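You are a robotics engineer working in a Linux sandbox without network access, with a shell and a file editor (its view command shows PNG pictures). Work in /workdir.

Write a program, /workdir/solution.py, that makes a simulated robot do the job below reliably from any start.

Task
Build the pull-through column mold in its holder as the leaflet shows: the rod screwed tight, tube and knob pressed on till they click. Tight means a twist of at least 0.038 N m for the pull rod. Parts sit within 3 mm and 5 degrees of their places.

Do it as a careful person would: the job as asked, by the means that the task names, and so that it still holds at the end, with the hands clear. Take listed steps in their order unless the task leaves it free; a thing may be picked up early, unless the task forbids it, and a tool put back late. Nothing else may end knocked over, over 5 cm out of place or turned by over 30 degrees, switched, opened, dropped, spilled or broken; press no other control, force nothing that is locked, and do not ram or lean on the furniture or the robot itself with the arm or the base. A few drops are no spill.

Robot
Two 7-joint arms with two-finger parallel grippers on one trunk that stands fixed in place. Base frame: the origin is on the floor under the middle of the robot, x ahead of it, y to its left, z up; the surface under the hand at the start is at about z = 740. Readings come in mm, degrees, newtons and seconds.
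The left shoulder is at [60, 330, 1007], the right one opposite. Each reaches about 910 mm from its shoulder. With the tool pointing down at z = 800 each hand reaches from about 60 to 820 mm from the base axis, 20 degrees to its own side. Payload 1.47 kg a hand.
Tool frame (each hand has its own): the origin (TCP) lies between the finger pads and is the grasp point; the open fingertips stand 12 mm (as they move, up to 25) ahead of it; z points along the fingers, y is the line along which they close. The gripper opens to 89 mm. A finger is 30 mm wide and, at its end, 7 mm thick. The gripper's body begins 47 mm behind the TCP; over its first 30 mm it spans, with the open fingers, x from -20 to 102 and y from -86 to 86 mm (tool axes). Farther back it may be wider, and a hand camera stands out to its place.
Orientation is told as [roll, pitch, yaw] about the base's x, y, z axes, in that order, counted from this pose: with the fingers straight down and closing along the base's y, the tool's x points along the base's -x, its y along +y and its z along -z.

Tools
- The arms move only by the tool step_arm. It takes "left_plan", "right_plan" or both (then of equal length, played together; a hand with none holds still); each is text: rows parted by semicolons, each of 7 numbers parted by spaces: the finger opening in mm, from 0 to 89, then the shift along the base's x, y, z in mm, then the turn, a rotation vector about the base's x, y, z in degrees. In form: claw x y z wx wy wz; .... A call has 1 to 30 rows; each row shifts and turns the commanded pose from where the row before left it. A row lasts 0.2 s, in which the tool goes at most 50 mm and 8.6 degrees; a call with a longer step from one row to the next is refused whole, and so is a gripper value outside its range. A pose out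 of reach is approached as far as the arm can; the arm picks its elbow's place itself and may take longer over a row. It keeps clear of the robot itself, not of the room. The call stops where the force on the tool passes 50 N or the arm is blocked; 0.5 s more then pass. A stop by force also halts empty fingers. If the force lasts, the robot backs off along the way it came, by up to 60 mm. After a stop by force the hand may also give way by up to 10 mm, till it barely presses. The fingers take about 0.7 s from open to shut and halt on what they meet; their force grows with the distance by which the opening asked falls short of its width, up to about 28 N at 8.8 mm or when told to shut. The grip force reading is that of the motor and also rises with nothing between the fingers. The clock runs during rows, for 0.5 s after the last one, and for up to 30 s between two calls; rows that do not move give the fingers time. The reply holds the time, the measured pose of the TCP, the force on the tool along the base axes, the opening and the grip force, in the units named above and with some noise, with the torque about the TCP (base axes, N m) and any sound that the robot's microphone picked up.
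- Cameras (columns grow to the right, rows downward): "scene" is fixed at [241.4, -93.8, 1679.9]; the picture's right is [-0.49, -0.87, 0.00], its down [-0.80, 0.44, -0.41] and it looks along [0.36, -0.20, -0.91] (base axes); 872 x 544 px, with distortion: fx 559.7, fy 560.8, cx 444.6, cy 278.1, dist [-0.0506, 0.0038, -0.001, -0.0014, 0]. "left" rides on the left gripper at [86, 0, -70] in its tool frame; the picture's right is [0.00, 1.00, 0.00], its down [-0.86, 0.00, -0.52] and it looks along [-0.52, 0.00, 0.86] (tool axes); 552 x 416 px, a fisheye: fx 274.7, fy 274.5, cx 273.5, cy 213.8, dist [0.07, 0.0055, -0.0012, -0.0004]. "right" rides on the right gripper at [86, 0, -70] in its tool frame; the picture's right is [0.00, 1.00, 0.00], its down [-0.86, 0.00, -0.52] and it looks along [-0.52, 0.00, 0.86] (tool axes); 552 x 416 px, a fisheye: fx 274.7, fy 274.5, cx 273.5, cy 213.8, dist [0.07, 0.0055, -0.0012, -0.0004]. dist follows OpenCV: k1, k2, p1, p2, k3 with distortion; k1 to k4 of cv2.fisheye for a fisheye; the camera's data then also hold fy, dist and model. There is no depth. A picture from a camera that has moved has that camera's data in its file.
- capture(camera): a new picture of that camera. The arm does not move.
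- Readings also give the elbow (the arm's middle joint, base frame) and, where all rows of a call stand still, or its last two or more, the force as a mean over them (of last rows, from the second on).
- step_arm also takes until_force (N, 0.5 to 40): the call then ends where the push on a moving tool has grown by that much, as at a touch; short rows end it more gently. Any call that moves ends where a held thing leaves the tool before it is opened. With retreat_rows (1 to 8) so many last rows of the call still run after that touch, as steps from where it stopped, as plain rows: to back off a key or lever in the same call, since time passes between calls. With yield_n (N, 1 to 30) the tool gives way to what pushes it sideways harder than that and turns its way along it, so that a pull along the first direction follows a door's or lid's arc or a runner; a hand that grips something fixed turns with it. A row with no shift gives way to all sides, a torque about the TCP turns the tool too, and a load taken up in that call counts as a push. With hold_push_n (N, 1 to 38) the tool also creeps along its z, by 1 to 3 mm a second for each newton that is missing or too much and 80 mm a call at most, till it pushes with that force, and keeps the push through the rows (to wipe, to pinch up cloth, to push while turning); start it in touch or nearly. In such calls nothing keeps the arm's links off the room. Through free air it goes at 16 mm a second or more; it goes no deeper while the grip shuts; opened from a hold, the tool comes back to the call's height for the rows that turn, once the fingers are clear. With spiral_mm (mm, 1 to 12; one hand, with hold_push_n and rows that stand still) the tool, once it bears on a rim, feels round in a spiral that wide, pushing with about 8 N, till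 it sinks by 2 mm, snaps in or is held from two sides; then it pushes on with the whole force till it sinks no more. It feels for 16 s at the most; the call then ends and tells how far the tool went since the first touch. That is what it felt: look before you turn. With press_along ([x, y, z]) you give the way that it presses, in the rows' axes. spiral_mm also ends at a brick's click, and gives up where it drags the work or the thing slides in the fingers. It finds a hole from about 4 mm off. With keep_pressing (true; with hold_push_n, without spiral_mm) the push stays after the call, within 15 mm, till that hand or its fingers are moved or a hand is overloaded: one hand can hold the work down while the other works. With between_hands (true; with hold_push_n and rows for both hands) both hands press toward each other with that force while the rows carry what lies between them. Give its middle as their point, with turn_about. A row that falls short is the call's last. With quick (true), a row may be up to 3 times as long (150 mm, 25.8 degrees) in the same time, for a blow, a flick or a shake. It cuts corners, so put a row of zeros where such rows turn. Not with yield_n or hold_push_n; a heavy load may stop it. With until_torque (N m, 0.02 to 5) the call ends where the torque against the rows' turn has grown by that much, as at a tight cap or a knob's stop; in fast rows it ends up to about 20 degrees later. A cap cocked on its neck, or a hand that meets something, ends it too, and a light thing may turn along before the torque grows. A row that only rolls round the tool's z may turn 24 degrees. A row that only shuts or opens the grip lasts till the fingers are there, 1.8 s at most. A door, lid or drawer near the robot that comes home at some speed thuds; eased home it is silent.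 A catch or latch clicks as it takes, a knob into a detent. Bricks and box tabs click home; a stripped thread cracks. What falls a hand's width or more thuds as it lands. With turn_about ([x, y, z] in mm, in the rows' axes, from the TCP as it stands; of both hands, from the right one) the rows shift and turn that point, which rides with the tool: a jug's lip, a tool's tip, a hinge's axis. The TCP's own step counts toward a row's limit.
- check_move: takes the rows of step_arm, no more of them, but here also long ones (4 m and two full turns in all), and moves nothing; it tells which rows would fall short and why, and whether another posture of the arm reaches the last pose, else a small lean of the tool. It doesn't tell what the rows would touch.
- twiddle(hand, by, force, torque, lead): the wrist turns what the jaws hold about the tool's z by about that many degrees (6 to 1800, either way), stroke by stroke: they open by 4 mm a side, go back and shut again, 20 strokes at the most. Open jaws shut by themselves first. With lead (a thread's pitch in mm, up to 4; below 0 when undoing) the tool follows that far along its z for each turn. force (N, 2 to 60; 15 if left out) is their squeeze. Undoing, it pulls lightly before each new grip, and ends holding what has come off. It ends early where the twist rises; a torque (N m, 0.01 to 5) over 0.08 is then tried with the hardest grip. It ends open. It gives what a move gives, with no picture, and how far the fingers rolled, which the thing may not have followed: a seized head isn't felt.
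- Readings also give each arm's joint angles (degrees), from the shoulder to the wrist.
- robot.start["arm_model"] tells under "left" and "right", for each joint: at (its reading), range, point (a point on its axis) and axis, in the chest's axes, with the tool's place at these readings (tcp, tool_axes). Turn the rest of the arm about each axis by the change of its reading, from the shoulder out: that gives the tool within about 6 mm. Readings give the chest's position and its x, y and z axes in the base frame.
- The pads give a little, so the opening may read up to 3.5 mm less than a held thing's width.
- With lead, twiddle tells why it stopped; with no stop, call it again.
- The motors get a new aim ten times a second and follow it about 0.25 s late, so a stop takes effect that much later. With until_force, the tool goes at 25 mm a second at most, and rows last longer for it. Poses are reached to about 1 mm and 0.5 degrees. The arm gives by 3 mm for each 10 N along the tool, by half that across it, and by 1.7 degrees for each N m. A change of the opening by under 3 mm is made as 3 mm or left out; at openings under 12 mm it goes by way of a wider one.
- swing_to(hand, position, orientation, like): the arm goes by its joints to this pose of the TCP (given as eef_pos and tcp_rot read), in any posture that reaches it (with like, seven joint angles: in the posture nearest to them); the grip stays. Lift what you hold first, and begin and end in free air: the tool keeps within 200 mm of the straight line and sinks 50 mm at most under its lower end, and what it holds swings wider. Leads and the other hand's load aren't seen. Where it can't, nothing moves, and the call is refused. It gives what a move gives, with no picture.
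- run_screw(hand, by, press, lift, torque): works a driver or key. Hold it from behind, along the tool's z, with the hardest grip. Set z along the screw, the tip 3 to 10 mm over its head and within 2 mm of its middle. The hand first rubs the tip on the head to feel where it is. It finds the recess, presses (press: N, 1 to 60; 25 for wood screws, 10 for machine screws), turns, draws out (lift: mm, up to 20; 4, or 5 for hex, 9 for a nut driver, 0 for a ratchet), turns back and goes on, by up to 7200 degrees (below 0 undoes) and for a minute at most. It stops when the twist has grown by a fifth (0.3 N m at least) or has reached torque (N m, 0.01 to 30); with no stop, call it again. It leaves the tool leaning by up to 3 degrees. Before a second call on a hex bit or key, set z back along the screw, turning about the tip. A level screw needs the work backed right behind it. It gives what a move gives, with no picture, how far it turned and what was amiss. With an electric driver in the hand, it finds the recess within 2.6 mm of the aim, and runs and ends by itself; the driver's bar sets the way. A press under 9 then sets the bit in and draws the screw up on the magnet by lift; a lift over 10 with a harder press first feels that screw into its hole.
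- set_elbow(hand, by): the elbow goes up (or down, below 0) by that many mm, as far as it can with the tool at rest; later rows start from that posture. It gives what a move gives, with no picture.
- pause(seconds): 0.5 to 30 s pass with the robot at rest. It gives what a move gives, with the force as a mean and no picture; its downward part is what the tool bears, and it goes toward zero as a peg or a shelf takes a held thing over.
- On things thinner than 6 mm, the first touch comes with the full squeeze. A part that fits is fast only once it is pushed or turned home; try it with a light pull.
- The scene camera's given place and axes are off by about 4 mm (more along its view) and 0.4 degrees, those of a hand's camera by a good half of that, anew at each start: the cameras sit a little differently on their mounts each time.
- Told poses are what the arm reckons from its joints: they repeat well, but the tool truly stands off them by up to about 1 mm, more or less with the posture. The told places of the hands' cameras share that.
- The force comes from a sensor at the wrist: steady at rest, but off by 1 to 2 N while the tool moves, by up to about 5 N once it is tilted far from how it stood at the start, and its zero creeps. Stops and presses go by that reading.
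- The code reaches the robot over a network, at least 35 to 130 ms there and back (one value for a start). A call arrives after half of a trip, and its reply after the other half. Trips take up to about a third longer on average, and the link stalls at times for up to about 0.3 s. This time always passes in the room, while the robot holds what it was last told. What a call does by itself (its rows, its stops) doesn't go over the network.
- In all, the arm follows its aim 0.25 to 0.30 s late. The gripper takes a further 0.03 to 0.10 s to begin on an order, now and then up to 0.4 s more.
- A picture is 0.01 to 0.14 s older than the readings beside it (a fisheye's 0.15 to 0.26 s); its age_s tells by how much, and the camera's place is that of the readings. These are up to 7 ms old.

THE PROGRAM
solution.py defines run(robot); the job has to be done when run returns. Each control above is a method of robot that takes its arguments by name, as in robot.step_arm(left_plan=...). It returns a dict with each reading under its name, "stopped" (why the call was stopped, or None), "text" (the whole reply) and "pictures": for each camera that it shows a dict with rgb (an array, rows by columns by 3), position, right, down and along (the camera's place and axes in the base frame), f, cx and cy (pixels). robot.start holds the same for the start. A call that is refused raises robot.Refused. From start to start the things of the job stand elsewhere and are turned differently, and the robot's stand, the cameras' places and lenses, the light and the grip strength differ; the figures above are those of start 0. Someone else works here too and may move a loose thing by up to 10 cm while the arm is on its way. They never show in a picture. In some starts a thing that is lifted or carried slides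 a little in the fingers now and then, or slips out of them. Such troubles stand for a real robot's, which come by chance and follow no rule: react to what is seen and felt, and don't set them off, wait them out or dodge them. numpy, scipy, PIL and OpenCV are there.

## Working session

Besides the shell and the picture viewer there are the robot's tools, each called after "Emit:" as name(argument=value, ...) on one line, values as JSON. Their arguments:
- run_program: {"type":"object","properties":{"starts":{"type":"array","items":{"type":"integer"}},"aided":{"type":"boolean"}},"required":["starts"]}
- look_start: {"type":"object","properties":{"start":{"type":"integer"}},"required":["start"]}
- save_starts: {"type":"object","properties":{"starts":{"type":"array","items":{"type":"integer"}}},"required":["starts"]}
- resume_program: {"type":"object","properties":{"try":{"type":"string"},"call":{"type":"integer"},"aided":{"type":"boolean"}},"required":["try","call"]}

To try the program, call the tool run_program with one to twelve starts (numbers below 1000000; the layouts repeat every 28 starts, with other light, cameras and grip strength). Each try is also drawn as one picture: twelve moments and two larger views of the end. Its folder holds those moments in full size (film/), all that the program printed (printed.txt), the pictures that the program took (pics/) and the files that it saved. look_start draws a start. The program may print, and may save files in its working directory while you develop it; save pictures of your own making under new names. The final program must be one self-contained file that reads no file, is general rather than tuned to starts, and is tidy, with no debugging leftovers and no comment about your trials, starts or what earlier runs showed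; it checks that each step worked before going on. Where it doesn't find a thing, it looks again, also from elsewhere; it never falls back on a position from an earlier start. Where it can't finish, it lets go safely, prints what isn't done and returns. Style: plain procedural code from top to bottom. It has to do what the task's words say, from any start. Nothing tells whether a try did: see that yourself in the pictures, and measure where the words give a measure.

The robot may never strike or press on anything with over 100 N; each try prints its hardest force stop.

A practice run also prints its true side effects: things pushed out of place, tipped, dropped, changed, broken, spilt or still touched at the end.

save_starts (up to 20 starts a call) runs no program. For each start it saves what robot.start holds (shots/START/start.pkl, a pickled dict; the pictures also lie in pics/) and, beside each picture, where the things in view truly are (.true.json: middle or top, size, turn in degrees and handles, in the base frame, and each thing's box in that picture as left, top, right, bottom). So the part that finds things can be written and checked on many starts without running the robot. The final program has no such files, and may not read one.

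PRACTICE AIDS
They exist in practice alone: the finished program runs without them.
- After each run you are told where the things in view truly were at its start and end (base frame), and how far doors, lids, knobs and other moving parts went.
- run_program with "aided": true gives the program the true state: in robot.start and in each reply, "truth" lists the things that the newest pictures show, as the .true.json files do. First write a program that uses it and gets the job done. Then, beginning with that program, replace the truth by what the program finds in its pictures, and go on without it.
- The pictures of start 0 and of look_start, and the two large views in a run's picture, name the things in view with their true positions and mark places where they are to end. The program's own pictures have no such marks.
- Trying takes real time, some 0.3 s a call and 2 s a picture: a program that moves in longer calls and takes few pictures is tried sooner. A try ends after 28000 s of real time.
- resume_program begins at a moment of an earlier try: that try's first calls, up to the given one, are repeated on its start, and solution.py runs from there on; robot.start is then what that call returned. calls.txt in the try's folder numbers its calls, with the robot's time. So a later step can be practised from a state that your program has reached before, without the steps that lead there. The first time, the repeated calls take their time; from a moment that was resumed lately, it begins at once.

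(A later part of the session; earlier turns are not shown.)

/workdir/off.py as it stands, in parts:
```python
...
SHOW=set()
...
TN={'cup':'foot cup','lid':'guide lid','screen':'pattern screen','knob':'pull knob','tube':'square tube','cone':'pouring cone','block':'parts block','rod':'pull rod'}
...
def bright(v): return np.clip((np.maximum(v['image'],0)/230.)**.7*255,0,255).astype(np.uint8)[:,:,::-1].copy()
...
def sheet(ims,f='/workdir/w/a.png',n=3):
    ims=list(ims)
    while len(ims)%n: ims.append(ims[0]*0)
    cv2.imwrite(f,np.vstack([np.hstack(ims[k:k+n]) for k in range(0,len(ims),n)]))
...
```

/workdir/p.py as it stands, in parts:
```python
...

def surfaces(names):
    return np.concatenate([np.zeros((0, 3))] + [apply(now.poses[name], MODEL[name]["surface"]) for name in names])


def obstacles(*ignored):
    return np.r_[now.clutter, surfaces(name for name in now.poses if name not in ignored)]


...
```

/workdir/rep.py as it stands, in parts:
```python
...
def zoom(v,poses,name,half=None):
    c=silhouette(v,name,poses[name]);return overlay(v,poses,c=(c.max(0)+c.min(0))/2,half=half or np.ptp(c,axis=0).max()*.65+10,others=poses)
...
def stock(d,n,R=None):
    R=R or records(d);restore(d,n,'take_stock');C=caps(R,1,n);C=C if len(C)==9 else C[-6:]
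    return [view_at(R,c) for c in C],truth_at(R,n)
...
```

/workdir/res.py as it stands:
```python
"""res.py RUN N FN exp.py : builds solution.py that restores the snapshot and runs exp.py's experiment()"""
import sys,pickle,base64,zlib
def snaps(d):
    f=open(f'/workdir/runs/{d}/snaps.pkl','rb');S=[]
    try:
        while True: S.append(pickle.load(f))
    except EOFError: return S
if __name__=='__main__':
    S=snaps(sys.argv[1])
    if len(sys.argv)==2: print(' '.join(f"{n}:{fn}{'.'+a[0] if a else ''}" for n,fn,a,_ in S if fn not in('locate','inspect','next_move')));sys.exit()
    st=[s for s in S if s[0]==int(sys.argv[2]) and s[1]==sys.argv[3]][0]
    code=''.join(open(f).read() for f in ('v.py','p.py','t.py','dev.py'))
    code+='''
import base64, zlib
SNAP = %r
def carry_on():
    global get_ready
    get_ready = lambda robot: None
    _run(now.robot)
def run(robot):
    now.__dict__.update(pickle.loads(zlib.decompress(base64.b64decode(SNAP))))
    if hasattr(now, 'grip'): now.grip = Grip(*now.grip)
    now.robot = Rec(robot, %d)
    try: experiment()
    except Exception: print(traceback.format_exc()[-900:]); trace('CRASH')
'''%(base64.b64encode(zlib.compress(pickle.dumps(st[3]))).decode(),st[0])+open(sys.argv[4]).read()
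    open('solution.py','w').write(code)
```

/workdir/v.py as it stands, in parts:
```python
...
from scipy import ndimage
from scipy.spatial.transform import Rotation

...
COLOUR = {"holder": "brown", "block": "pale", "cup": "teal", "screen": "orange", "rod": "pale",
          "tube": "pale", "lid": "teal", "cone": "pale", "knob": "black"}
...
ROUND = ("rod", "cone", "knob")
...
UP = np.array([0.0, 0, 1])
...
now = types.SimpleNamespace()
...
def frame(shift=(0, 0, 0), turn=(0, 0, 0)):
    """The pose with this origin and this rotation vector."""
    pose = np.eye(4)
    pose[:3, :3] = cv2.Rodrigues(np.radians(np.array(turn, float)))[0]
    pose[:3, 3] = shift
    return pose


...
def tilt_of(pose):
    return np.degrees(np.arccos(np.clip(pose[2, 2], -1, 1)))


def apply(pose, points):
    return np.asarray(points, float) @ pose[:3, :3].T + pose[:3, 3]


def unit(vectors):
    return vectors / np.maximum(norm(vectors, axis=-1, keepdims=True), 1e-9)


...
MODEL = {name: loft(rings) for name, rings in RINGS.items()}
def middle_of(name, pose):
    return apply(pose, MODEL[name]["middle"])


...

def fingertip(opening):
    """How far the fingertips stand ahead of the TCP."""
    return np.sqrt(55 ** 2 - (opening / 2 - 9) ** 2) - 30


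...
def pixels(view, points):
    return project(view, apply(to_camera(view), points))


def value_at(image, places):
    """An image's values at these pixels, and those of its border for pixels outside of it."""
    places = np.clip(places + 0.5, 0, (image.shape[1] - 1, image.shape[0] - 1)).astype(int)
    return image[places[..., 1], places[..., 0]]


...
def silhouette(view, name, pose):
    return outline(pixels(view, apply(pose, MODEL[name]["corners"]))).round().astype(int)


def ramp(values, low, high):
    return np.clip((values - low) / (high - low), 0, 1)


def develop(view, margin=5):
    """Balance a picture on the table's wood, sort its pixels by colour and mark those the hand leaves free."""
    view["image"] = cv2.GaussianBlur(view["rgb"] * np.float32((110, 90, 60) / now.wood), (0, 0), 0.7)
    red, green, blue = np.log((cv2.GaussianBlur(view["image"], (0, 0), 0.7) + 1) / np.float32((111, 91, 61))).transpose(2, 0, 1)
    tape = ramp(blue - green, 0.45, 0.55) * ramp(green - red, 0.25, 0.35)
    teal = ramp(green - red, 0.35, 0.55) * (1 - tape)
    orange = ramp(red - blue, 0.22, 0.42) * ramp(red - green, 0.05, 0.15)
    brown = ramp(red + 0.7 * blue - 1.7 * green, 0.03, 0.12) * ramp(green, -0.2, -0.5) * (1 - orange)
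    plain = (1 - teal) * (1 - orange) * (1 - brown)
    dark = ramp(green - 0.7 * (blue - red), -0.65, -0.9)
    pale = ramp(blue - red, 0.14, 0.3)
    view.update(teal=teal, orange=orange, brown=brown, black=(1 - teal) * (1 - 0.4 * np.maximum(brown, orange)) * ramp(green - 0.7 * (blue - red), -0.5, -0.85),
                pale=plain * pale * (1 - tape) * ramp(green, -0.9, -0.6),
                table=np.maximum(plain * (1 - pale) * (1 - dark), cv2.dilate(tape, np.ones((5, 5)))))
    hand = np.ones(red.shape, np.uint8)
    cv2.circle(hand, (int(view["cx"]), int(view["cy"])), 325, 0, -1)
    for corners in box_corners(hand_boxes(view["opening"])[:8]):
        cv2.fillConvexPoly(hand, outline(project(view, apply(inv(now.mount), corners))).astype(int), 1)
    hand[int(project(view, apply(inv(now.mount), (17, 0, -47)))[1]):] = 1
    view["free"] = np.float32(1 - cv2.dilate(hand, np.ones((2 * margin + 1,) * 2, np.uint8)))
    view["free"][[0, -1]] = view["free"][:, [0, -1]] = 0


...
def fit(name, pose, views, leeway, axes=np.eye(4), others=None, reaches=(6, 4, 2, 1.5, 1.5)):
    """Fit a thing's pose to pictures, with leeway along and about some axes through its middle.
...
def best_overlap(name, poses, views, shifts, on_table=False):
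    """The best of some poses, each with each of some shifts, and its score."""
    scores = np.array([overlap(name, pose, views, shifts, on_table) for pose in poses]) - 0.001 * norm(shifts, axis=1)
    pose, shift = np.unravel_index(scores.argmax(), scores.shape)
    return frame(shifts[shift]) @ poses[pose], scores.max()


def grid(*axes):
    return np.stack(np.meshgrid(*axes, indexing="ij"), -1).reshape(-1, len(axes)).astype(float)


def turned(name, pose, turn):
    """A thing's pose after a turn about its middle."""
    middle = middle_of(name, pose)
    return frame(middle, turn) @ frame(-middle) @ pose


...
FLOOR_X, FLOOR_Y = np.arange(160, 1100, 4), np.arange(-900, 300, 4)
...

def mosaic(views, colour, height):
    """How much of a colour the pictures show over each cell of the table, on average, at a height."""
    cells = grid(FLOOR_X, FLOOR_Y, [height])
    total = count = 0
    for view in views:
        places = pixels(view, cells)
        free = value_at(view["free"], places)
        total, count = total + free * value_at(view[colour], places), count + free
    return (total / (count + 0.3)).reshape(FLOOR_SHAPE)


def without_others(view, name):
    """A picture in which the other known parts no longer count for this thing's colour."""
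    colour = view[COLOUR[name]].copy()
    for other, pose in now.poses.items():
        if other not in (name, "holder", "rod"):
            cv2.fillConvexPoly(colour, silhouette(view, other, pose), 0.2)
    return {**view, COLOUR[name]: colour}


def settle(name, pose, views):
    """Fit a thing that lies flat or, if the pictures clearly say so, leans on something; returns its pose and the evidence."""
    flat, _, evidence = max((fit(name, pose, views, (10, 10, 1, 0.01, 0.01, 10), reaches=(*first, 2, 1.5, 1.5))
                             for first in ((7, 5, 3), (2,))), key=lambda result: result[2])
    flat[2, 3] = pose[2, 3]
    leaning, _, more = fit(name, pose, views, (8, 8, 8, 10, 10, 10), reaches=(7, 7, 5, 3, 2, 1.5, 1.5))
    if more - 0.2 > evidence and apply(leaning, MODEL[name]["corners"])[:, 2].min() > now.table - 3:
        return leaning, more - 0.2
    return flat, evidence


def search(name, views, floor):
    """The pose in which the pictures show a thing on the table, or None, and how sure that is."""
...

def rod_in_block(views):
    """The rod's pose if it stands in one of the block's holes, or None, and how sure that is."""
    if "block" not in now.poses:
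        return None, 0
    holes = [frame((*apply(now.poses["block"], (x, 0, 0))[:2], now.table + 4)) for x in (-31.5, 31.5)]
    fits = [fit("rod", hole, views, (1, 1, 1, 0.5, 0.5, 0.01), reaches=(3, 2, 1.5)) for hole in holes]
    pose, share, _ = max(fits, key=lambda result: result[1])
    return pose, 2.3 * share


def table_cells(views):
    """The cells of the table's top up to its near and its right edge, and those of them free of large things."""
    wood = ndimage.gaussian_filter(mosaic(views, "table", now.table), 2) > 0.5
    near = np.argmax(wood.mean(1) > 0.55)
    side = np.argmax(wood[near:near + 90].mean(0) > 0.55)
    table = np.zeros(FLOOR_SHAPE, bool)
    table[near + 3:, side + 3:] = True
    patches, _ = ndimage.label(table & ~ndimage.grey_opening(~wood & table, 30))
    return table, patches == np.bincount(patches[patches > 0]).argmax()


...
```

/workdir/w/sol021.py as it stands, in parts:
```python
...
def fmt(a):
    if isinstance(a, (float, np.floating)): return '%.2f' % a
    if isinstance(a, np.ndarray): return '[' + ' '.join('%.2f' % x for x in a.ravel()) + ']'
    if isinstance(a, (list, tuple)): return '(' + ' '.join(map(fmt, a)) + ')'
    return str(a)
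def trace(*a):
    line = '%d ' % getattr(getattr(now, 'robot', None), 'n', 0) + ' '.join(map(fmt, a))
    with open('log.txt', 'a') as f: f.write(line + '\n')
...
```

View /workdir/w/a.png

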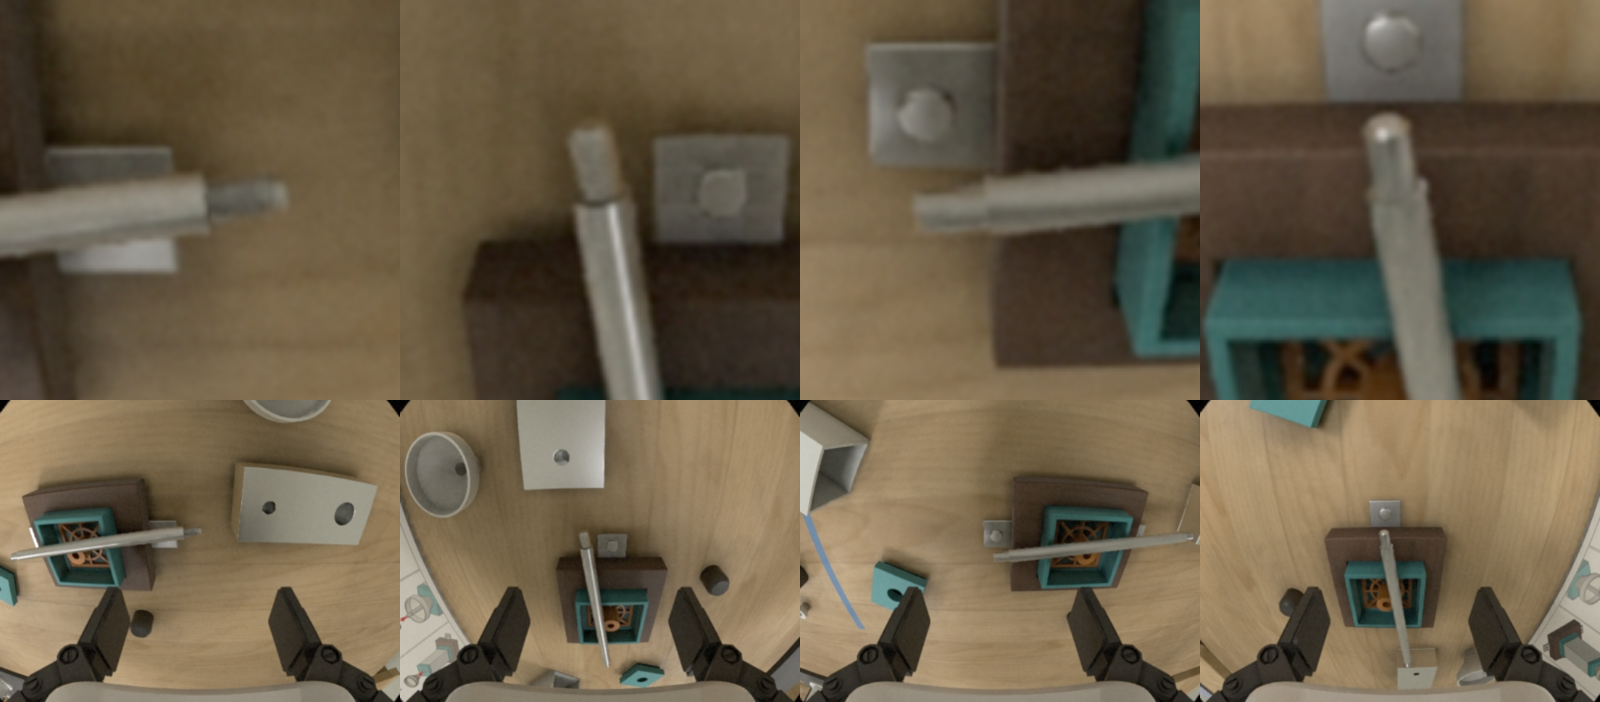

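```bash
cd /workdir; python - <<'EOF'
s=open('v.py').read()
old=s[s.index("def rod_in_block"):s.index("def table_cells")]
new='''def pointing(direction):
    """The least turn that brings the upward axis into some direction."""
    return frame(turn=unit(np.cross(UP, direction)) * np.degrees(np.arccos(unit(direction)[2])))


def brightest(volume, levels, spacing, count):
    """The places of the highest peaks in a volume over the table."""
    peaks = np.argwhere((volume == ndimage.maximum_filter(volume, spacing)) & (volume > 0.4 * volume.max()))
    i, j, k = peaks[np.argsort(-volume[tuple(peaks.T)])[:count]].T
    return np.c_[FLOOR_X[i], FLOOR_Y[j], now.table + levels[k]]


def search_askew(name, views, floor):
    """Like search, for a part that may lean in any way on other things."""
    views = [without_others(view, name) for view in views]
    levels = np.arange(4, 200, 8)
    seen = np.stack([floor * mosaic(views, COLOUR[name], now.table + level) for level in levels], -1)
    size = MODEL[name]["half"].mean() / np.array([4, 4, 8])
    blobs = ndimage.gaussian_filter(seen ** 2, size / 2) - ndimage.gaussian_filter(seen ** 2, size * 1.6)
    heights, yaws = np.linspace(-0.995, 0.995, 150), 137.5 * np.arange(150)
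    turns = [frame(turn=(0, 0, yaw)) @ frame(turn=(0, np.degrees(np.arccos(height)), 0)) @ frame(turn=(0, 0, spin))
             for height, yaw in zip(heights, yaws) for spin in range(0, 1 if name in ROUND else 90, 15)]
    steps = grid(*[(0, -1, 1)] * 3)
    results = [(None, 0)]
    for place in brightest(blobs, levels, 9, 4):
        near = [view for view in views if value_at(view["free"], pixels(view, place))]
        guesses = [best_overlap(name, [frame(place) @ turn @ frame(-MODEL[name]["middle"])], near, 4 * steps) for turn in turns]
        for pose, score in sorted(guesses, key=lambda guess: -guess[1])[:12]:
            if score > max(0.25, max(sure for _, sure in results) - 1.2):
                for step in (8, 4):
                    pose, score = best_overlap(name, [turned(name, pose, step * turn) for turn in steps], near, step / 3 * steps)
                pose, _, evidence = fit(name, pose, near, (5, 5, 5, 8, 8, 8), reaches=(6, 4, 3, 2, 1.5, 1.5))
                if over_table(name, pose):
                    results.append((pose, score + 0.7 * (evidence - 0.2)))
    return max(results, key=lambda result: result[1])


def rod_in_block(views):
    """The rod's pose if it stands upright in one of the block's holes, or None, and how sure that is."""
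    if "block" not in now.poses:
        return None, 0
    holes = [frame((*apply(now.poses["block"], (x, 0, 0))[:2], now.table + 4)) for x in (-31.5, 31.5)]
    fits = [fit("rod", hole, views, (1, 1, 1, 0.5, 0.5, 0.01), reaches=(3, 2, 1.5)) for hole in holes]
    pose, share, _ = max(fits, key=lambda result: result[1])
    return pose, 2.3 * share


def rod_anywhere(views, floor):
    """The rod's pose in any position, from a line in space on which all pictures show something thin."""
    levels = np.arange(4, 180, 4)
    marked = []
    for view in views:
        smooth = cv2.medianBlur(np.clip(view["image"], 0, 255).astype(np.uint8), 19)
        thin = ramp(norm(view["image"] - smooth, axis=2), 5, 18) * (1 - np.maximum(view["teal"], view["orange"]))
        marked.append({**view, "thin": thin * (1 - view["tape"]) * (1 - view["black"])})
    seen = np.stack([floor * mosaic(marked, "thin", now.table + level) for level in levels], -1)
    start, end = np.array([*itertools.combinations(brightest(ndimage.gaussian_filter(seen, 0.7), levels, 5, 250), 2)]).transpose(1, 0, 2)
    apart = np.abs(norm(end - start, axis=1) - 100) < 55
    start, along = start[apart], unit(end - start)[apart]
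    lines = start[:, None] + along[:, None] * np.arange(-112, 156, 4)[:, None]
    cells = (lines - (FLOOR_X[0], FLOOR_Y[0], now.table + levels[0])) / 4
    scores = ndimage.uniform_filter1d(ndimage.map_coordinates(seen, np.maximum(cells, (0, 0, -0.0)).T, order=1).T * (cells[..., 2] > -1), 38, mode="constant")
    results, tried = [(None, 0)], [np.zeros(3)]
    for k in np.argsort(-scores.max(1))[:300]:
        middle = lines[k, scores[k].argmax()]
        if norm(middle - tried, axis=1).min() > 10 and len(tried) < 9:
            tried.append(middle)
            pose = frame(middle) @ pointing(along[k] * np.copysign(1, along[k, 2])) @ frame(-MODEL["rod"]["middle"])
            pose, share, evidence = fit("rod", pose, views, (4, 4, 6, 3, 3, 0.01), pose, reaches=(5, 4, 3, 2, 1.5, 1.5))
            trace("line", middle, along[k], scores[k].max(), middle_of("rod", pose), tilt_of(pose), share, evidence)
            results.append((pose, scores[k].max() + share))
    return max(results, key=lambda result: result[1])


'''
s=s.replace(old,new)
s=s.replace('''    if more - 0.2 > evidence and apply(leaning, MODEL[name]["corners"])[:, 2].min() > now.table - 3:
        return leaning, more - 0.2
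    return flat, evidence
''','''    return (leaning, more - 0.2) if more - 0.2 > evidence and over_table(name, leaning) else (flat, evidence)
''')
s=s.replace('''def settle(name''','''def over_table(name, pose):
    return apply(pose, MODEL[name]["corners"])[:, 2].min() > now.table - 4


def settle(name''')
s=s.replace("view.update(teal=teal,","view.update(tape=cv2.dilate(tape, np.ones((5, 5))), teal=teal,")
s=s.replace('''        if other not in (name, "holder", "rod"):''','''        if other not in (name, "rod") and COLOUR[other] == COLOUR[name]:''')
open('v.py','w').write(s)
EOF
cat > m12.py <<'EOF'
from rep import *
def trial(d,n,name,ims):
    V,T=stock(d,n);t=T[TN[name]];table,floor=table_cells(V);t0=time.time()
    after=[s for s in snaps(d) if s[0]>=n and s[1]!='take_stock'][0][3]['poses']
    now.poses={k:p for k,p in after.items() if k!=name}
    p,su=rod_anywhere(V,floor) if name=='rod' else search_askew(name,V,floor)
    print(d,n,name,'true',t['centre'],t['tilt'],'found',p is not None and fmt([middle_of(name,p)-t['centre'],tilt_of(p),su]),'%.0fs'%(time.time()-t0),flush=True)
    V.sort(key=lambda v:norm(pixels(v,np.array(t['centre']))-(276,170)))
    if p is not None: ims+=[zoom(v,{**now.poses,name:p} and {name:p},name) for v in V[:2]]
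if __name__=='__main__':
    ims=[];SHOW.add('line')
    for d,name in (('024_start0','rod'),('024_start1','rod'),('024_start5','rod'),('024_start7','rod'),('024_start2','cup'),('024_start6','cup')):
        trial(d,[s[0] for s in snaps(d) if s[1]=='take_stock'][-3],name,ims)
    sheet(ims,n=4)
EOF
python m12.py
```

```text
0 line [672.00 184.00 782.87] [0.00 1.00 0.00] 0.87 [672.45 183.40 781.65] 89.71 0.52 0.24
0 line [305.97 -649.38 857.16] [0.49 0.66 0.57] 0.85 [307.39 -651.64 858.16] 53.06 0.39 0.10
0 line [672.00 196.11 782.86] [0.00 -1.00 0.06] 0.85 [672.44 199.23 781.56] 89.49 0.52 0.28
0 line [820.00 -162.62 765.59] [0.00 0.96 0.29] 0.84 [819.12 -159.71 764.48] 74.25 0.56 0.36
0 line [314.09 -638.67 864.58] [0.48 0.67 0.57] 0.84 [314.74 -641.90 866.35] 53.67 0.38 0.08
0 line [821.22 -154.31 756.75] [-0.05 -0.97 0.23] 0.82 [821.07 -150.63 755.49] 79.14 0.57 0.40
0 line [832.00 87.40 751.08] [0.00 0.99 0.15] 0.81 [831.96 88.58 751.34] 82.16 0.57 0.38
0 line [816.21 -146.61 793.48] [-0.11 -0.70 0.70] 0.80 [817.41 -147.00 792.13] 46.41 0.48 0.26
024_start0 225 rod true [715.0, -410.0, 821.0] 4 found ([104.12 250.29 -56.52] 74.25 1.41) 1s
0 line [620.00 180.00 784.40] [0.00 1.00 0.00] 0.82 [622.72 183.46 782.68] 89.58 0.52 0.25
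0 line [224.50 -644.03 812.90] [0.06 1.00 0.06] 0.81 [222.62 -646.05 814.86] 86.51 0.44 0.15
0 line [713.12 -328.15 744.40] [0.10 -0.99 0.00] 0.81 [713.59 -326.39 744.34] 89.66 0.57 0.39
0 line [271.44 -528.93 859.84] [0.70 -0.09 0.70] 0.80 [269.56 -528.73 861.21] 46.18 0.48 0.20
0 line [268.14 -597.21 854.24] [0.69 0.11 0.72] 0.80 [268.49 -596.57 854.11] 42.57 0.45 0.12
0 line [248.76 -608.30 837.16] [0.44 0.78 0.44] 0.79 [246.86 -609.91 838.22] 64.74 0.40 0.12
0 line [618.23 174.97 775.54] [-0.04 0.97 -0.22] 0.79 [617.53 177.53 773.04] 76.88 0.38 0.07
0 line [232.10 -639.14 820.50] [0.21 -0.96 0.21] 0.79 [230.43 -638.25 822.50] 78.63 0.43 0.09
024_start1 268 rod true [564.0, -407.0, 821.0] 4 found ([149.59 80.61 -76.66] 89.66 1.38) 1s
0 line [780.00 -180.00 744.46] [0.00 -1.00 0.00] 0.93 [780.87 -179.31 742.87] 90.15 0.63 0.46
0 line [780.00 -243.75 774.48] [0.00 -1.00 -0.08] 0.91 [778.57 -243.43 773.47] 87.45 0.60 0.36
0 line [780.00 -192.00 776.46] [0.00 -1.00 0.00] 0.91 [778.37 -190.69 775.12] 89.88 0.61 0.38
0 line [780.00 -203.90 776.91] [0.00 -1.00 -0.06] 0.91 [778.39 -202.47 775.24] 87.17 0.58 0.34
0 line [780.00 -221.79 757.44] [0.00 0.97 -0.23] 0.91 [779.63 -220.29 759.18] 77.86 0.61 0.41
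0 line [780.00 -256.02 771.42] [0.00 -1.00 0.04] 0.91 [779.18 -252.68 765.75] 84.56 0.64 0.43
0 line [780.00 -180.03 771.38] [0.00 -1.00 0.05] 0.90 [778.56 -181.66 772.89] 87.46 0.62 0.41
0 line [780.00 -233.07 763.73] [0.00 -0.97 0.24] 0.89 [779.37 -231.76 762.88] 76.56 0.60 0.39
024_start5 253 rod true [599.0, -294.0, 779.0] 90 found ([181.87 114.69 -36.13] 90.15 1.56) 1s
0 line [776.00 27.19 822.06] [0.00 0.99 -0.15] 0.86 [774.39 27.52 821.90] 81.74 0.58 0.41
0 line [776.00 69.82 807.51] [0.00 -0.91 0.42] 0.86 [775.26 71.13 808.06] 65.39 0.55 0.39
0 line [776.00 83.13 800.98] [0.00 -0.91 0.42] 0.86 [775.75 83.40 801.18] 65.09 0.55 0.39
0 line [772.00 -196.00 744.84] [0.00 -1.00 0.00] 0.85 [772.52 -192.73 742.15] 89.04 0.55 0.36
0 line [776.00 93.98 792.62] [0.00 0.94 -0.33] 0.85 [776.34 96.21 793.35] 70.40 0.54 0.35
0 line [776.00 36.15 805.25] [0.00 0.93 0.36] 0.85 [775.61 35.94 805.14] 68.99 0.55 0.23
0 line [776.00 22.18 804.48] [0.00 0.92 -0.39] 0.85 [775.74 22.60 805.16] 67.43 0.57 0.30
0 line [585.94 -302.07 777.36] [0.20 -0.85 0.48] 0.85 [585.59 -297.82 777.15] 62.68 0.50 0.26
024_start7 243 rod true [585.0, -298.0, 778.0] 117 found ([189.39 325.52 43.90] 81.74 1.44) 1s
024_start2 113 cup true [599.0, -341.0, 766.0] 35 found ([0.73 0.20 -0.42] 35.61 1.88) 3s
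024_start6 114 cup true [613.0, -345.0, 765.0] 29 found ([-0.25 0.53 -0.58] 28.99 1.95) 3s
```

```bash
cd /workdir; python - <<'EOF'
s=open('v.py').read()
old=s[s.index("    marked = []\n"):s.index('''    seen = np.stack([floor * mosaic(marked''')]
new='''    marked = [{**view, "thin": thin_things(view)} for view in views]
'''
s=s.replace(old,new)
s=s.replace('''def rod_anywhere(''','''def thin_things(view):
    """How much each pixel looks like thin bare metal before the table or before known things."""
    known = view["table"].copy()
    for name, pose in now.poses.items():
        cv2.fillConvexPoly(known, silhouette(view, name, pose), 1)
    plain = cv2.medianBlur(np.clip(view["image"], 0, 255).astype(np.uint8), 19)
    coloured = np.max([view[colour] for colour in ("teal", "orange", "tape", "black")], 0)
    return ramp(norm(view["image"] - plain, axis=2), 5, 18) * (1 - coloured) * ramp(cv2.blur(known, (31, 31)), 0.6, 0.72)


def rod_anywhere(''')
open('v.py','w').write(s)
s=open('m12.py').read()
s=s.replace("    if p is not None: ims+=","    if name=='rod' and 'thin' in sys.argv: ims+=[cv2.resize((thin_things(V[0])*V[0]['free']*255).astype(np.uint8),(400,400))[...,None].repeat(3,2),cv2.resize(bright(V[0]),(400,400))]\n    elif p is not None: ims+=").replace(",('024_start2','cup'),('024_start6','cup')","")
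open('m12.py','w').write(s)
EOF
python m12.py thin | awk '/line/{c++; if(c>3) next} /true/{c=0} {print}'
```

```text
0 line [672.00 187.98 781.29] [0.00 1.00 -0.03] 0.86 [672.46 185.87 781.55] 90.12 0.52 0.23
0 line [681.52 223.97 754.87] [0.03 1.00 0.00] 0.80 [681.39 225.05 756.49] 89.72 0.62 0.35
0 line [670.01 196.28 772.89] [-0.03 -1.00 -0.08] 0.77 [670.04 194.37 770.82] 84.26 0.40 0.08
024_start0 225 rod true [715.0, -410.0, 821.0] 4 found ([-33.61 635.05 -64.51] 89.72 1.42) 3s
0 line [240.00 -644.00 832.40] [0.00 -1.00 0.00] 0.77 [240.62 -645.11 832.35] 90.09 0.43 0.09
0 line [248.00 -640.00 840.40] [0.00 -1.00 0.00] 0.76 [248.70 -640.83 840.21] 89.92 0.43 0.09
0 line [270.14 -576.00 858.54] [0.71 0.00 0.71] 0.75 [268.35 -576.93 859.79] 46.13 0.41 0.09
024_start1 268 rod true [564.0, -407.0, 821.0] 4 found ([-243.75 508.74 -5.16] 56.37 1.21) 3s
0 line [620.00 204.00 780.46] [0.00 1.00 0.00] 0.87 [621.36 205.47 782.14] 90.11 0.54 0.31
0 line [598.16 -295.70 780.46] [0.10 -1.00 0.00] 0.85 [598.43 -293.41 778.43] 90.16 0.64 0.49
0 line [620.00 195.68 786.43] [0.00 0.99 0.11] 0.82 [620.75 197.58 785.27] 86.05 0.50 0.20
024_start5 253 rod true [599.0, -294.0, 779.0] 90 found ([-0.57 0.59 -0.57] 90.16 1.49) 3s
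0 line [617.49 131.67 775.82] [-0.05 0.99 -0.10] 0.83 [619.24 132.97 776.32] 83.39 0.40 0.10
0 line [620.00 143.72 786.62] [0.00 1.00 0.10] 0.83 [620.64 144.20 784.73] 85.78 0.56 0.33
0 line [616.00 160.00 772.84] [0.00 1.00 0.06] 0.81 [615.97 164.50 768.06] 89.04 0.44 0.15
024_start7 243 rod true [585.0, -298.0, 778.0] 117 found ([-334.67 -445.71 43.31] 57.24 1.46) 3s
```

View /workdir/w/a.png

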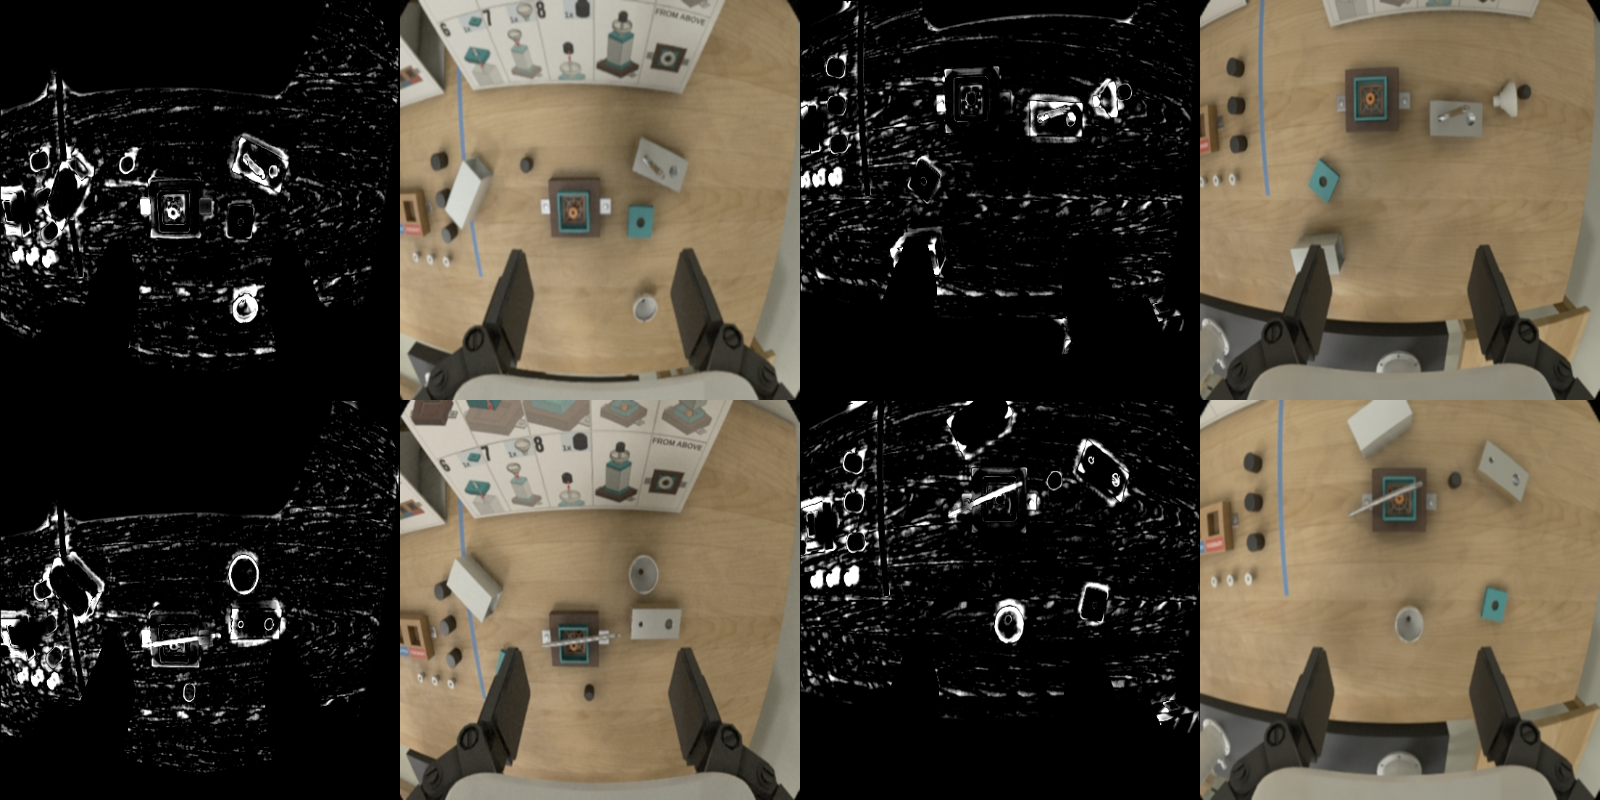

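```bash
cd /workdir; python - <<'EOF'
s=open('v.py').read()
old=s[s.index("def thin_things"):s.index("def rod_anywhere")]
new='''def thin_things(view):
    """How much each pixel looks like thin bare metal."""
    pale = without_others(view, "rod")["pale"]
    return pale * (1 - 0.8 * cv2.dilate(cv2.morphologyEx(view["pale"], cv2.MORPH_OPEN, np.ones((13, 13))), np.ones((9, 9))))


'''
s=s.replace(old,new)
s=s.replace("view.update(tape=cv2.dilate(tape, np.ones((5, 5))), teal=teal,","view.update(teal=teal,")
open('v.py','w').write(s)
EOF
python m12.py thin | awk '/line/{c++; if(c>3) next} /true/{c=0} {print}'
```

```text
0 line [341.10 67.55 873.89] [0.44 -0.76 0.48] 0.65 [340.68 67.28 873.98] 63.42 0.43 0.19
0 line [346.69 59.74 878.67] [0.42 -0.77 0.49] 0.64 [345.80 58.93 878.30] 62.39 0.28 -0.08
0 line [333.83 76.34 869.31] [-0.38 0.77 -0.51] 0.64 [333.73 76.26 869.35] 58.94 0.33 0.00
024_start0 225 rod true [715.0, -410.0, 821.0] 4 found ([103.44 636.39 34.95] 51.02 1.16) 2s
0 line [740.00 -40.00 760.40] [1.00 0.00 0.00] 0.87 [740.59 -42.41 755.90] 90.56 0.63 0.34
0 line [704.00 -40.00 760.40] [-1.00 0.00 0.00] 0.87 [705.37 -42.50 756.22] 89.26 0.63 0.39
0 line [257.13 -701.16 825.53] [-0.51 -0.69 -0.51] 0.77 [256.05 -703.10 827.40] 58.21 0.39 0.07
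024_start1 268 rod true [564.0, -407.0, 821.0] 4 found ([176.59 364.59 -65.10] 90.56 1.50) 2s
0 line [598.69 -295.49 780.46] [0.15 -0.99 0.00] 0.85 [598.44 -293.39 778.41] 90.11 0.64 0.49
0 line [284.35 -661.73 849.45] [0.52 0.64 0.56] 0.73 [282.36 -663.96 854.11] 55.45 0.43 0.17
0 line [275.21 -658.15 838.39] [0.57 0.54 0.62] 0.72 [274.96 -659.05 837.65] 47.03 0.28 -0.06
024_start5 253 rod true [599.0, -294.0, 779.0] 90 found ([-0.56 0.61 -0.59] 90.11 1.49) 2s
0 line [305.77 -655.37 873.48] [0.54 0.60 0.60] 0.86 [303.38 -656.90 876.69] 54.22 0.41 0.15
0 line [289.35 -669.55 855.04] [-0.47 -0.72 -0.51] 0.83 [292.63 -672.34 852.37] 58.44 0.35 0.03
0 line [239.73 -654.43 803.63] [0.38 0.83 0.41] 0.82 [236.11 -654.06 806.81] 66.54 0.45 0.21
024_start7 243 rod true [585.0, -298.0, 778.0] 117 found ([-325.40 -309.16 52.82] 44.51 1.30) 2s
```

View /workdir/w/a.png

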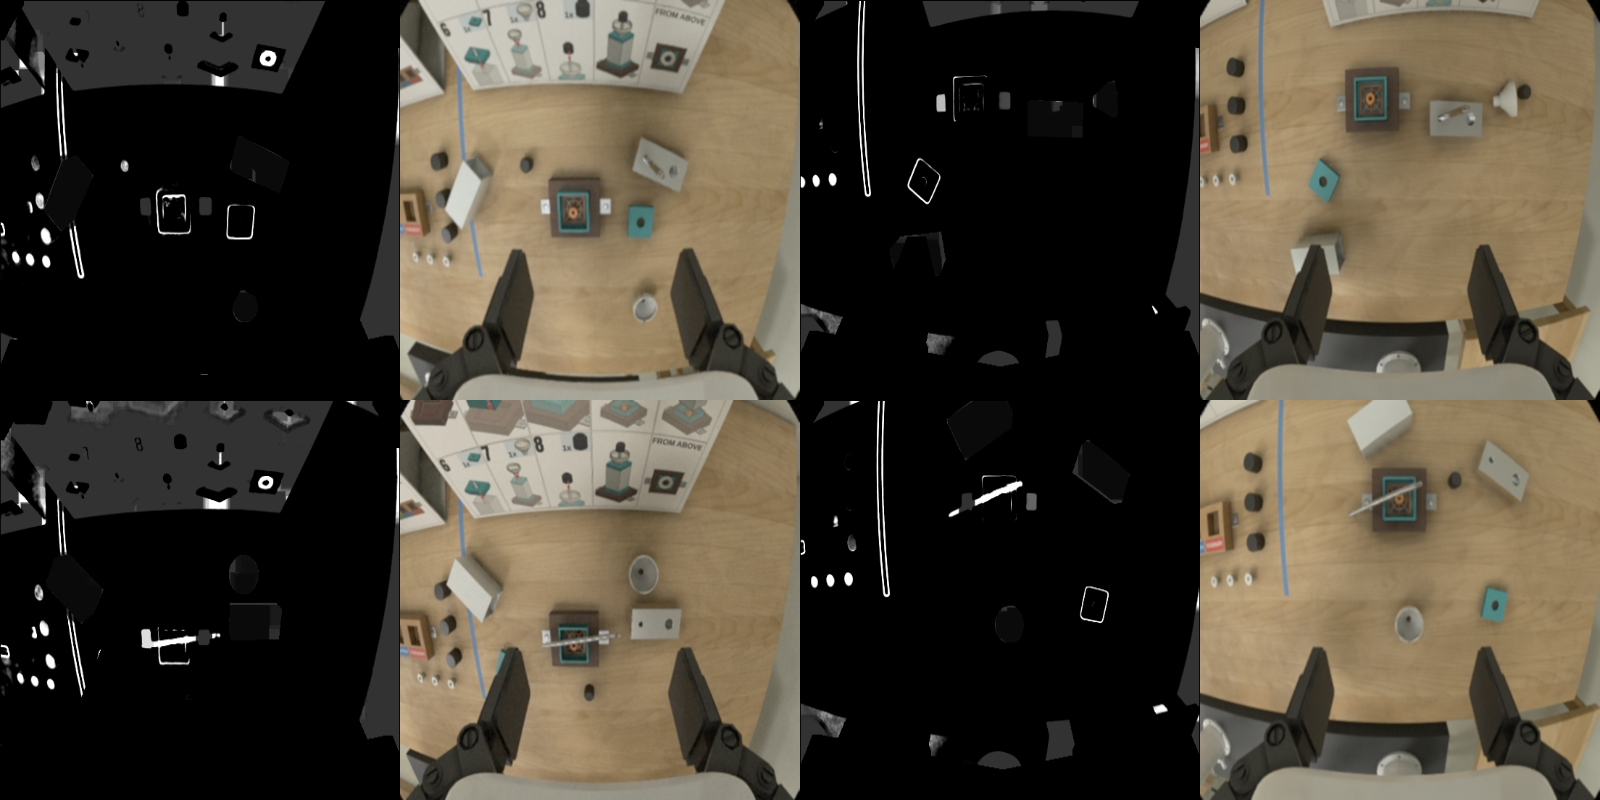

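```bash
cd /workdir; python - <<'EOF'
s=open('v.py').read()
s=s.replace('''def mosaic(views, colour, height):
    """How much of a colour the pictures show over each cell of the table, on average, at a height."""''','''def mosaic(views, colour, height, doubt=0.3):
    """How much of a colour the pictures show over each cell of the table at a height; less where few of them show it."""''')
s=s.replace("(count + 0.3)).reshape","(count + doubt)).reshape")
s=s.replace("mosaic(views, COLOUR[name], now.table + level) for","mosaic(views, COLOUR[name], now.table + level, 1) for")
s=s.replace('mosaic(marked, "thin", now.table + level) for','mosaic(marked, "thin", now.table + level, 1.5) for')
s=s.replace('''    pale = without_others(view, "rod")["pale"]
''','''    pale = without_others(view, "rod")["pale"] * (view["table"] < 1)
''')
open('v.py','w').write(s)
EOF
python m12.py | awk '/line/{c++; if(c>3) next} /true/{c=0} {print}'
```

```text
0 line [294.93 -593.48 818.45] [0.37 0.82 0.45] 0.42 [289.68 -594.74 822.14] 64.64 0.44 0.16
0 line [534.11 77.06 789.36] [0.03 -0.76 0.65] 0.41 [534.84 78.88 787.78] 50.15 0.36 0.04
0 line [307.34 -583.09 834.04] [0.52 0.55 0.65] 0.41 [303.85 -584.15 838.65] 50.73 0.39 0.09
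024_start0 225 rod true [715.0, -410.0, 821.0] 4 found ([-434.08 -216.40 -8.92] 72.70 0.86) 2s
0 line [289.77 -658.09 858.24] [0.50 0.65 0.57] 0.47 [287.24 -660.29 859.76] 56.32 0.42 0.15
0 line [226.36 -624.43 787.23] [0.15 0.97 0.18] 0.46 [222.04 -631.01 791.87] 80.78 0.46 0.22
0 line [283.81 -665.38 852.21] [0.52 0.67 0.52] 0.46 [282.93 -667.17 855.29] 57.68 0.40 0.11
024_start1 268 rod true [564.0, -407.0, 821.0] 4 found ([-341.96 -224.01 -29.13] 80.78 0.92) 2s
0 line [598.69 -295.49 780.46] [0.15 -0.99 0.00] 0.71 [598.44 -293.39 778.41] 90.11 0.64 0.49
0 line [597.32 -274.49 768.39] [-0.08 0.92 -0.38] 0.54 [596.73 -275.93 764.80] 66.35 0.54 0.26
0 line [592.00 -263.31 791.77] [0.00 0.71 -0.71] 0.54 [593.31 -264.12 792.69] 42.63 0.47 0.21
024_start5 253 rod true [599.0, -294.0, 779.0] 90 found ([-0.56 0.61 -0.59] 90.11 1.35) 2s
0 line [305.77 -655.37 873.48] [0.54 0.60 0.60] 0.56 [303.38 -656.90 876.69] 54.22 0.41 0.15
0 line [584.84 -295.34 776.65] [-0.21 0.86 -0.47] 0.55 [585.75 -297.55 777.42] 62.62 0.50 0.26
0 line [239.73 -654.43 803.63] [0.38 0.83 0.41] 0.54 [236.11 -654.06 806.81] 66.54 0.45 0.21
024_start7 243 rod true [585.0, -298.0, 778.0] 117 found ([0.75 0.45 -0.58] 62.62 1.05) 2s
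```

```bash
cd /workdir; python - <<'EOF'
s=open('v.py').read()
old=s[s.index("def over_table"):s.index("def settle")]
s=s.replace(old,'''def supported(name, pose):
    """Whether a thing in this pose touches the table or another known thing, and is not sunk in the table."""
    points = apply(pose, MODEL[name]["surface"])
    height = points[:, 2].min() - now.table
    return height > -4 and (height < 5 or KDTree(points).query(surfaces(set(now.poses) - {name}), distance_upper_bound=6)[0].min() < 6)


''')
s=s.replace("over_table(name,","supported(name,")
s=s.replace("from scipy.spatial.transform","from scipy.spatial import KDTree\nfrom scipy.spatial.transform")
s=s.replace('''def fingertip(opening):''','''def surfaces(names):
    return np.concatenate([np.zeros((0, 3))] + [apply(now.poses[name], MODEL[name]["surface"]) for name in names])


def fingertip(opening):''')
old=s[s.index("def rod_in_block"):s.index("def table_cells")]
new='''def rod_in_block(views):
    """The rod's pose if it stands in one of the block's holes, or None, and how sure that is."""
    results = [(None, 0)]
    for x in (-31.5, 31.5) if "block" in now.poses else ():
        hole = frame((*apply(now.poses["block"], (x, 0, 0))[:2], now.table + 22))
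        for lean, yaw in [(0, 0)] + [(4, yaw) for yaw in range(0, 360, 30)]:
            pose = hole @ frame(turn=(0, 0, yaw)) @ frame(turn=(0, lean, 0)) @ frame(-18 * UP)
            pose, share, _ = fit("rod", pose, views, (1, 1, 0.5, 0.5, 0.5, 0.01), reaches=(3, 2, 1.5))
            results.append((pose, 2.3 * share))
    return max(results, key=lambda result: result[1])


def thin_things(view):
    """How much each pixel looks like thin bare metal."""
    thick = cv2.dilate(cv2.morphologyEx(view["pale"], cv2.MORPH_OPEN, np.ones((13, 13))), np.ones((9, 9)))
    return without_others(view, "rod")["pale"] * (view["table"] < 1) * (1 - 0.8 * thick)


def rod_fallen(views, floor):
    """The pose of a fallen rod, from a line in space on which all pictures show something thin, and how sure that is."""
    levels = np.arange(0, 160, 4)
    marked = [{**view, "thin": thin_things(view)} for view in views]
    seen = np.stack([floor * mosaic(marked, "thin", now.table + level, 1.5) for level in levels], -1)
    peaks = brightest(ndimage.gaussian_filter(seen, 0.7), levels, 5, 250)
    start, end = peaks[np.argwhere(np.abs(norm(peaks - peaks[:, None], axis=2) - 95) < 55).T]
    along = unit(end - start)
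    lines = start[:, None] + along[:, None] * np.arange(-112, 156, 4)[:, None]
    values = ndimage.map_coordinates(seen, ((lines - (FLOOR_X[0], FLOOR_Y[0], now.table)) / 4).T, order=1).T
    scores = ndimage.uniform_filter1d(values, 38, mode="constant")
    results, tried = [(None, 0)], np.zeros((1, 3))
    for k in np.argsort(-scores.max(1))[:2000]:
        middle = lines[k, scores[k].argmax()]
        if norm(middle - tried, axis=1).min() > 6 and len(results) < 9:
            tried = np.r_[tried, [middle]]
            pose = frame(middle) @ pointing(along[k] * np.copysign(1, along[k, 2])) @ frame(-MODEL["rod"]["middle"])
            pose, share, evidence = fit("rod", pose, views, (4, 4, 6, 3, 3, 0.01), pose, reaches=(5, 4, 3, 2, 1.5, 1.5))
            if supported("rod", pose):
                trace("line", middle, along[k], scores[k].max(), middle_of("rod", pose), tilt_of(pose), share, evidence)
                results.append((pose, 1.2 * (scores[k].max() + share)))
    return max(results, key=lambda result: result[1])


'''
s=s.replace(old,new)
open('v.py','w').write(s)
s=open('p.py').read()
old=s[s.index("def surfaces"):s.index("def obstacles")]
open('p.py','w').write(s.replace(old,''))
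s=open('m12.py').read()
s=s.replace("p,su=rod_anywhere(V,floor) if name=='rod' else search_askew(name,V,floor)","F=[rod_fallen(V,floor),rod_in_block(V)] if name=='rod' else [search_askew(name,V,floor),search(name,V,floor)];p,su=max(F,key=lambda f:f[1])").replace("tilt_of(p),su])","tilt_of(p),[f[1] for f in F]])")
open('m12.py','w').write(s)
EOF
python m12.py | awk '/line/{c++; if(c>3) next} /true/{c=0} {print}'
```

```text
0 line [536.00 36.61 807.20] [0.00 0.34 -0.94] 0.39 [535.79 36.13 810.83] 19.14 0.30 -0.03
0 line [532.00 124.01 747.34] [0.00 -1.00 0.06] 0.37 [534.09 124.08 747.48] 85.72 0.39 0.08
0 line [534.78 93.04 802.53] [0.04 -0.57 0.82] 0.36 [534.92 94.99 802.96] 34.27 0.37 0.04
024_start0 225 rod true [715.0, -410.0, 821.0] 4 found ([0.73 0.03 -0.81] 3.59 (0.91 1.71)) 10s
0 line [489.46 79.98 789.14] [0.10 -0.77 0.63] 0.42 [489.63 80.62 787.99] 51.19 0.37 0.05
0 line [487.02 140.64 783.48] [-0.12 0.80 -0.59] 0.42 [488.01 139.37 785.39] 54.11 0.41 0.10
0 line [491.96 93.46 804.18] [-0.14 0.48 -0.87] 0.39 [492.37 94.29 804.90] 30.72 0.40 0.10
024_start1 268 rod true [564.0, -407.0, 821.0] 4 found ([-0.10 0.01 0.48] 3.91 (1.00 1.93)) 8s
0 line [598.69 -295.49 780.46] [0.15 -0.99 0.00] 0.71 [598.44 -293.39 778.41] 90.11 0.64 0.49
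0 line [597.79 -279.67 771.62] [0.09 -0.94 0.34] 0.56 [596.52 -280.39 769.95] 70.24 0.50 0.21
0 line [597.28 -274.04 769.57] [-0.09 0.94 -0.34] 0.56 [595.92 -274.30 768.17] 70.09 0.52 0.24
024_start5 253 rod true [599.0, -294.0, 779.0] 90 found ([-0.56 0.61 -0.59] 90.11 (1.62 0.40)) 5s
0 line [585.69 -298.78 778.51] [-0.21 0.86 -0.47] 0.55 [585.65 -297.70 777.31] 62.60 0.51 0.28
0 line [528.00 -72.00 740.84] [1.00 0.00 0.00] 0.54 [526.52 -69.51 741.51] 89.94 0.44 0.17
0 line [560.00 -72.00 740.84] [-1.00 0.00 0.00] 0.53 [558.69 -69.50 741.53] 90.03 0.45 0.18
024_start7 243 rod true [585.0, -298.0, 778.0] 117 found ([0.65 0.30 -0.69] 62.60 (1.27 0.37)) 8s
```

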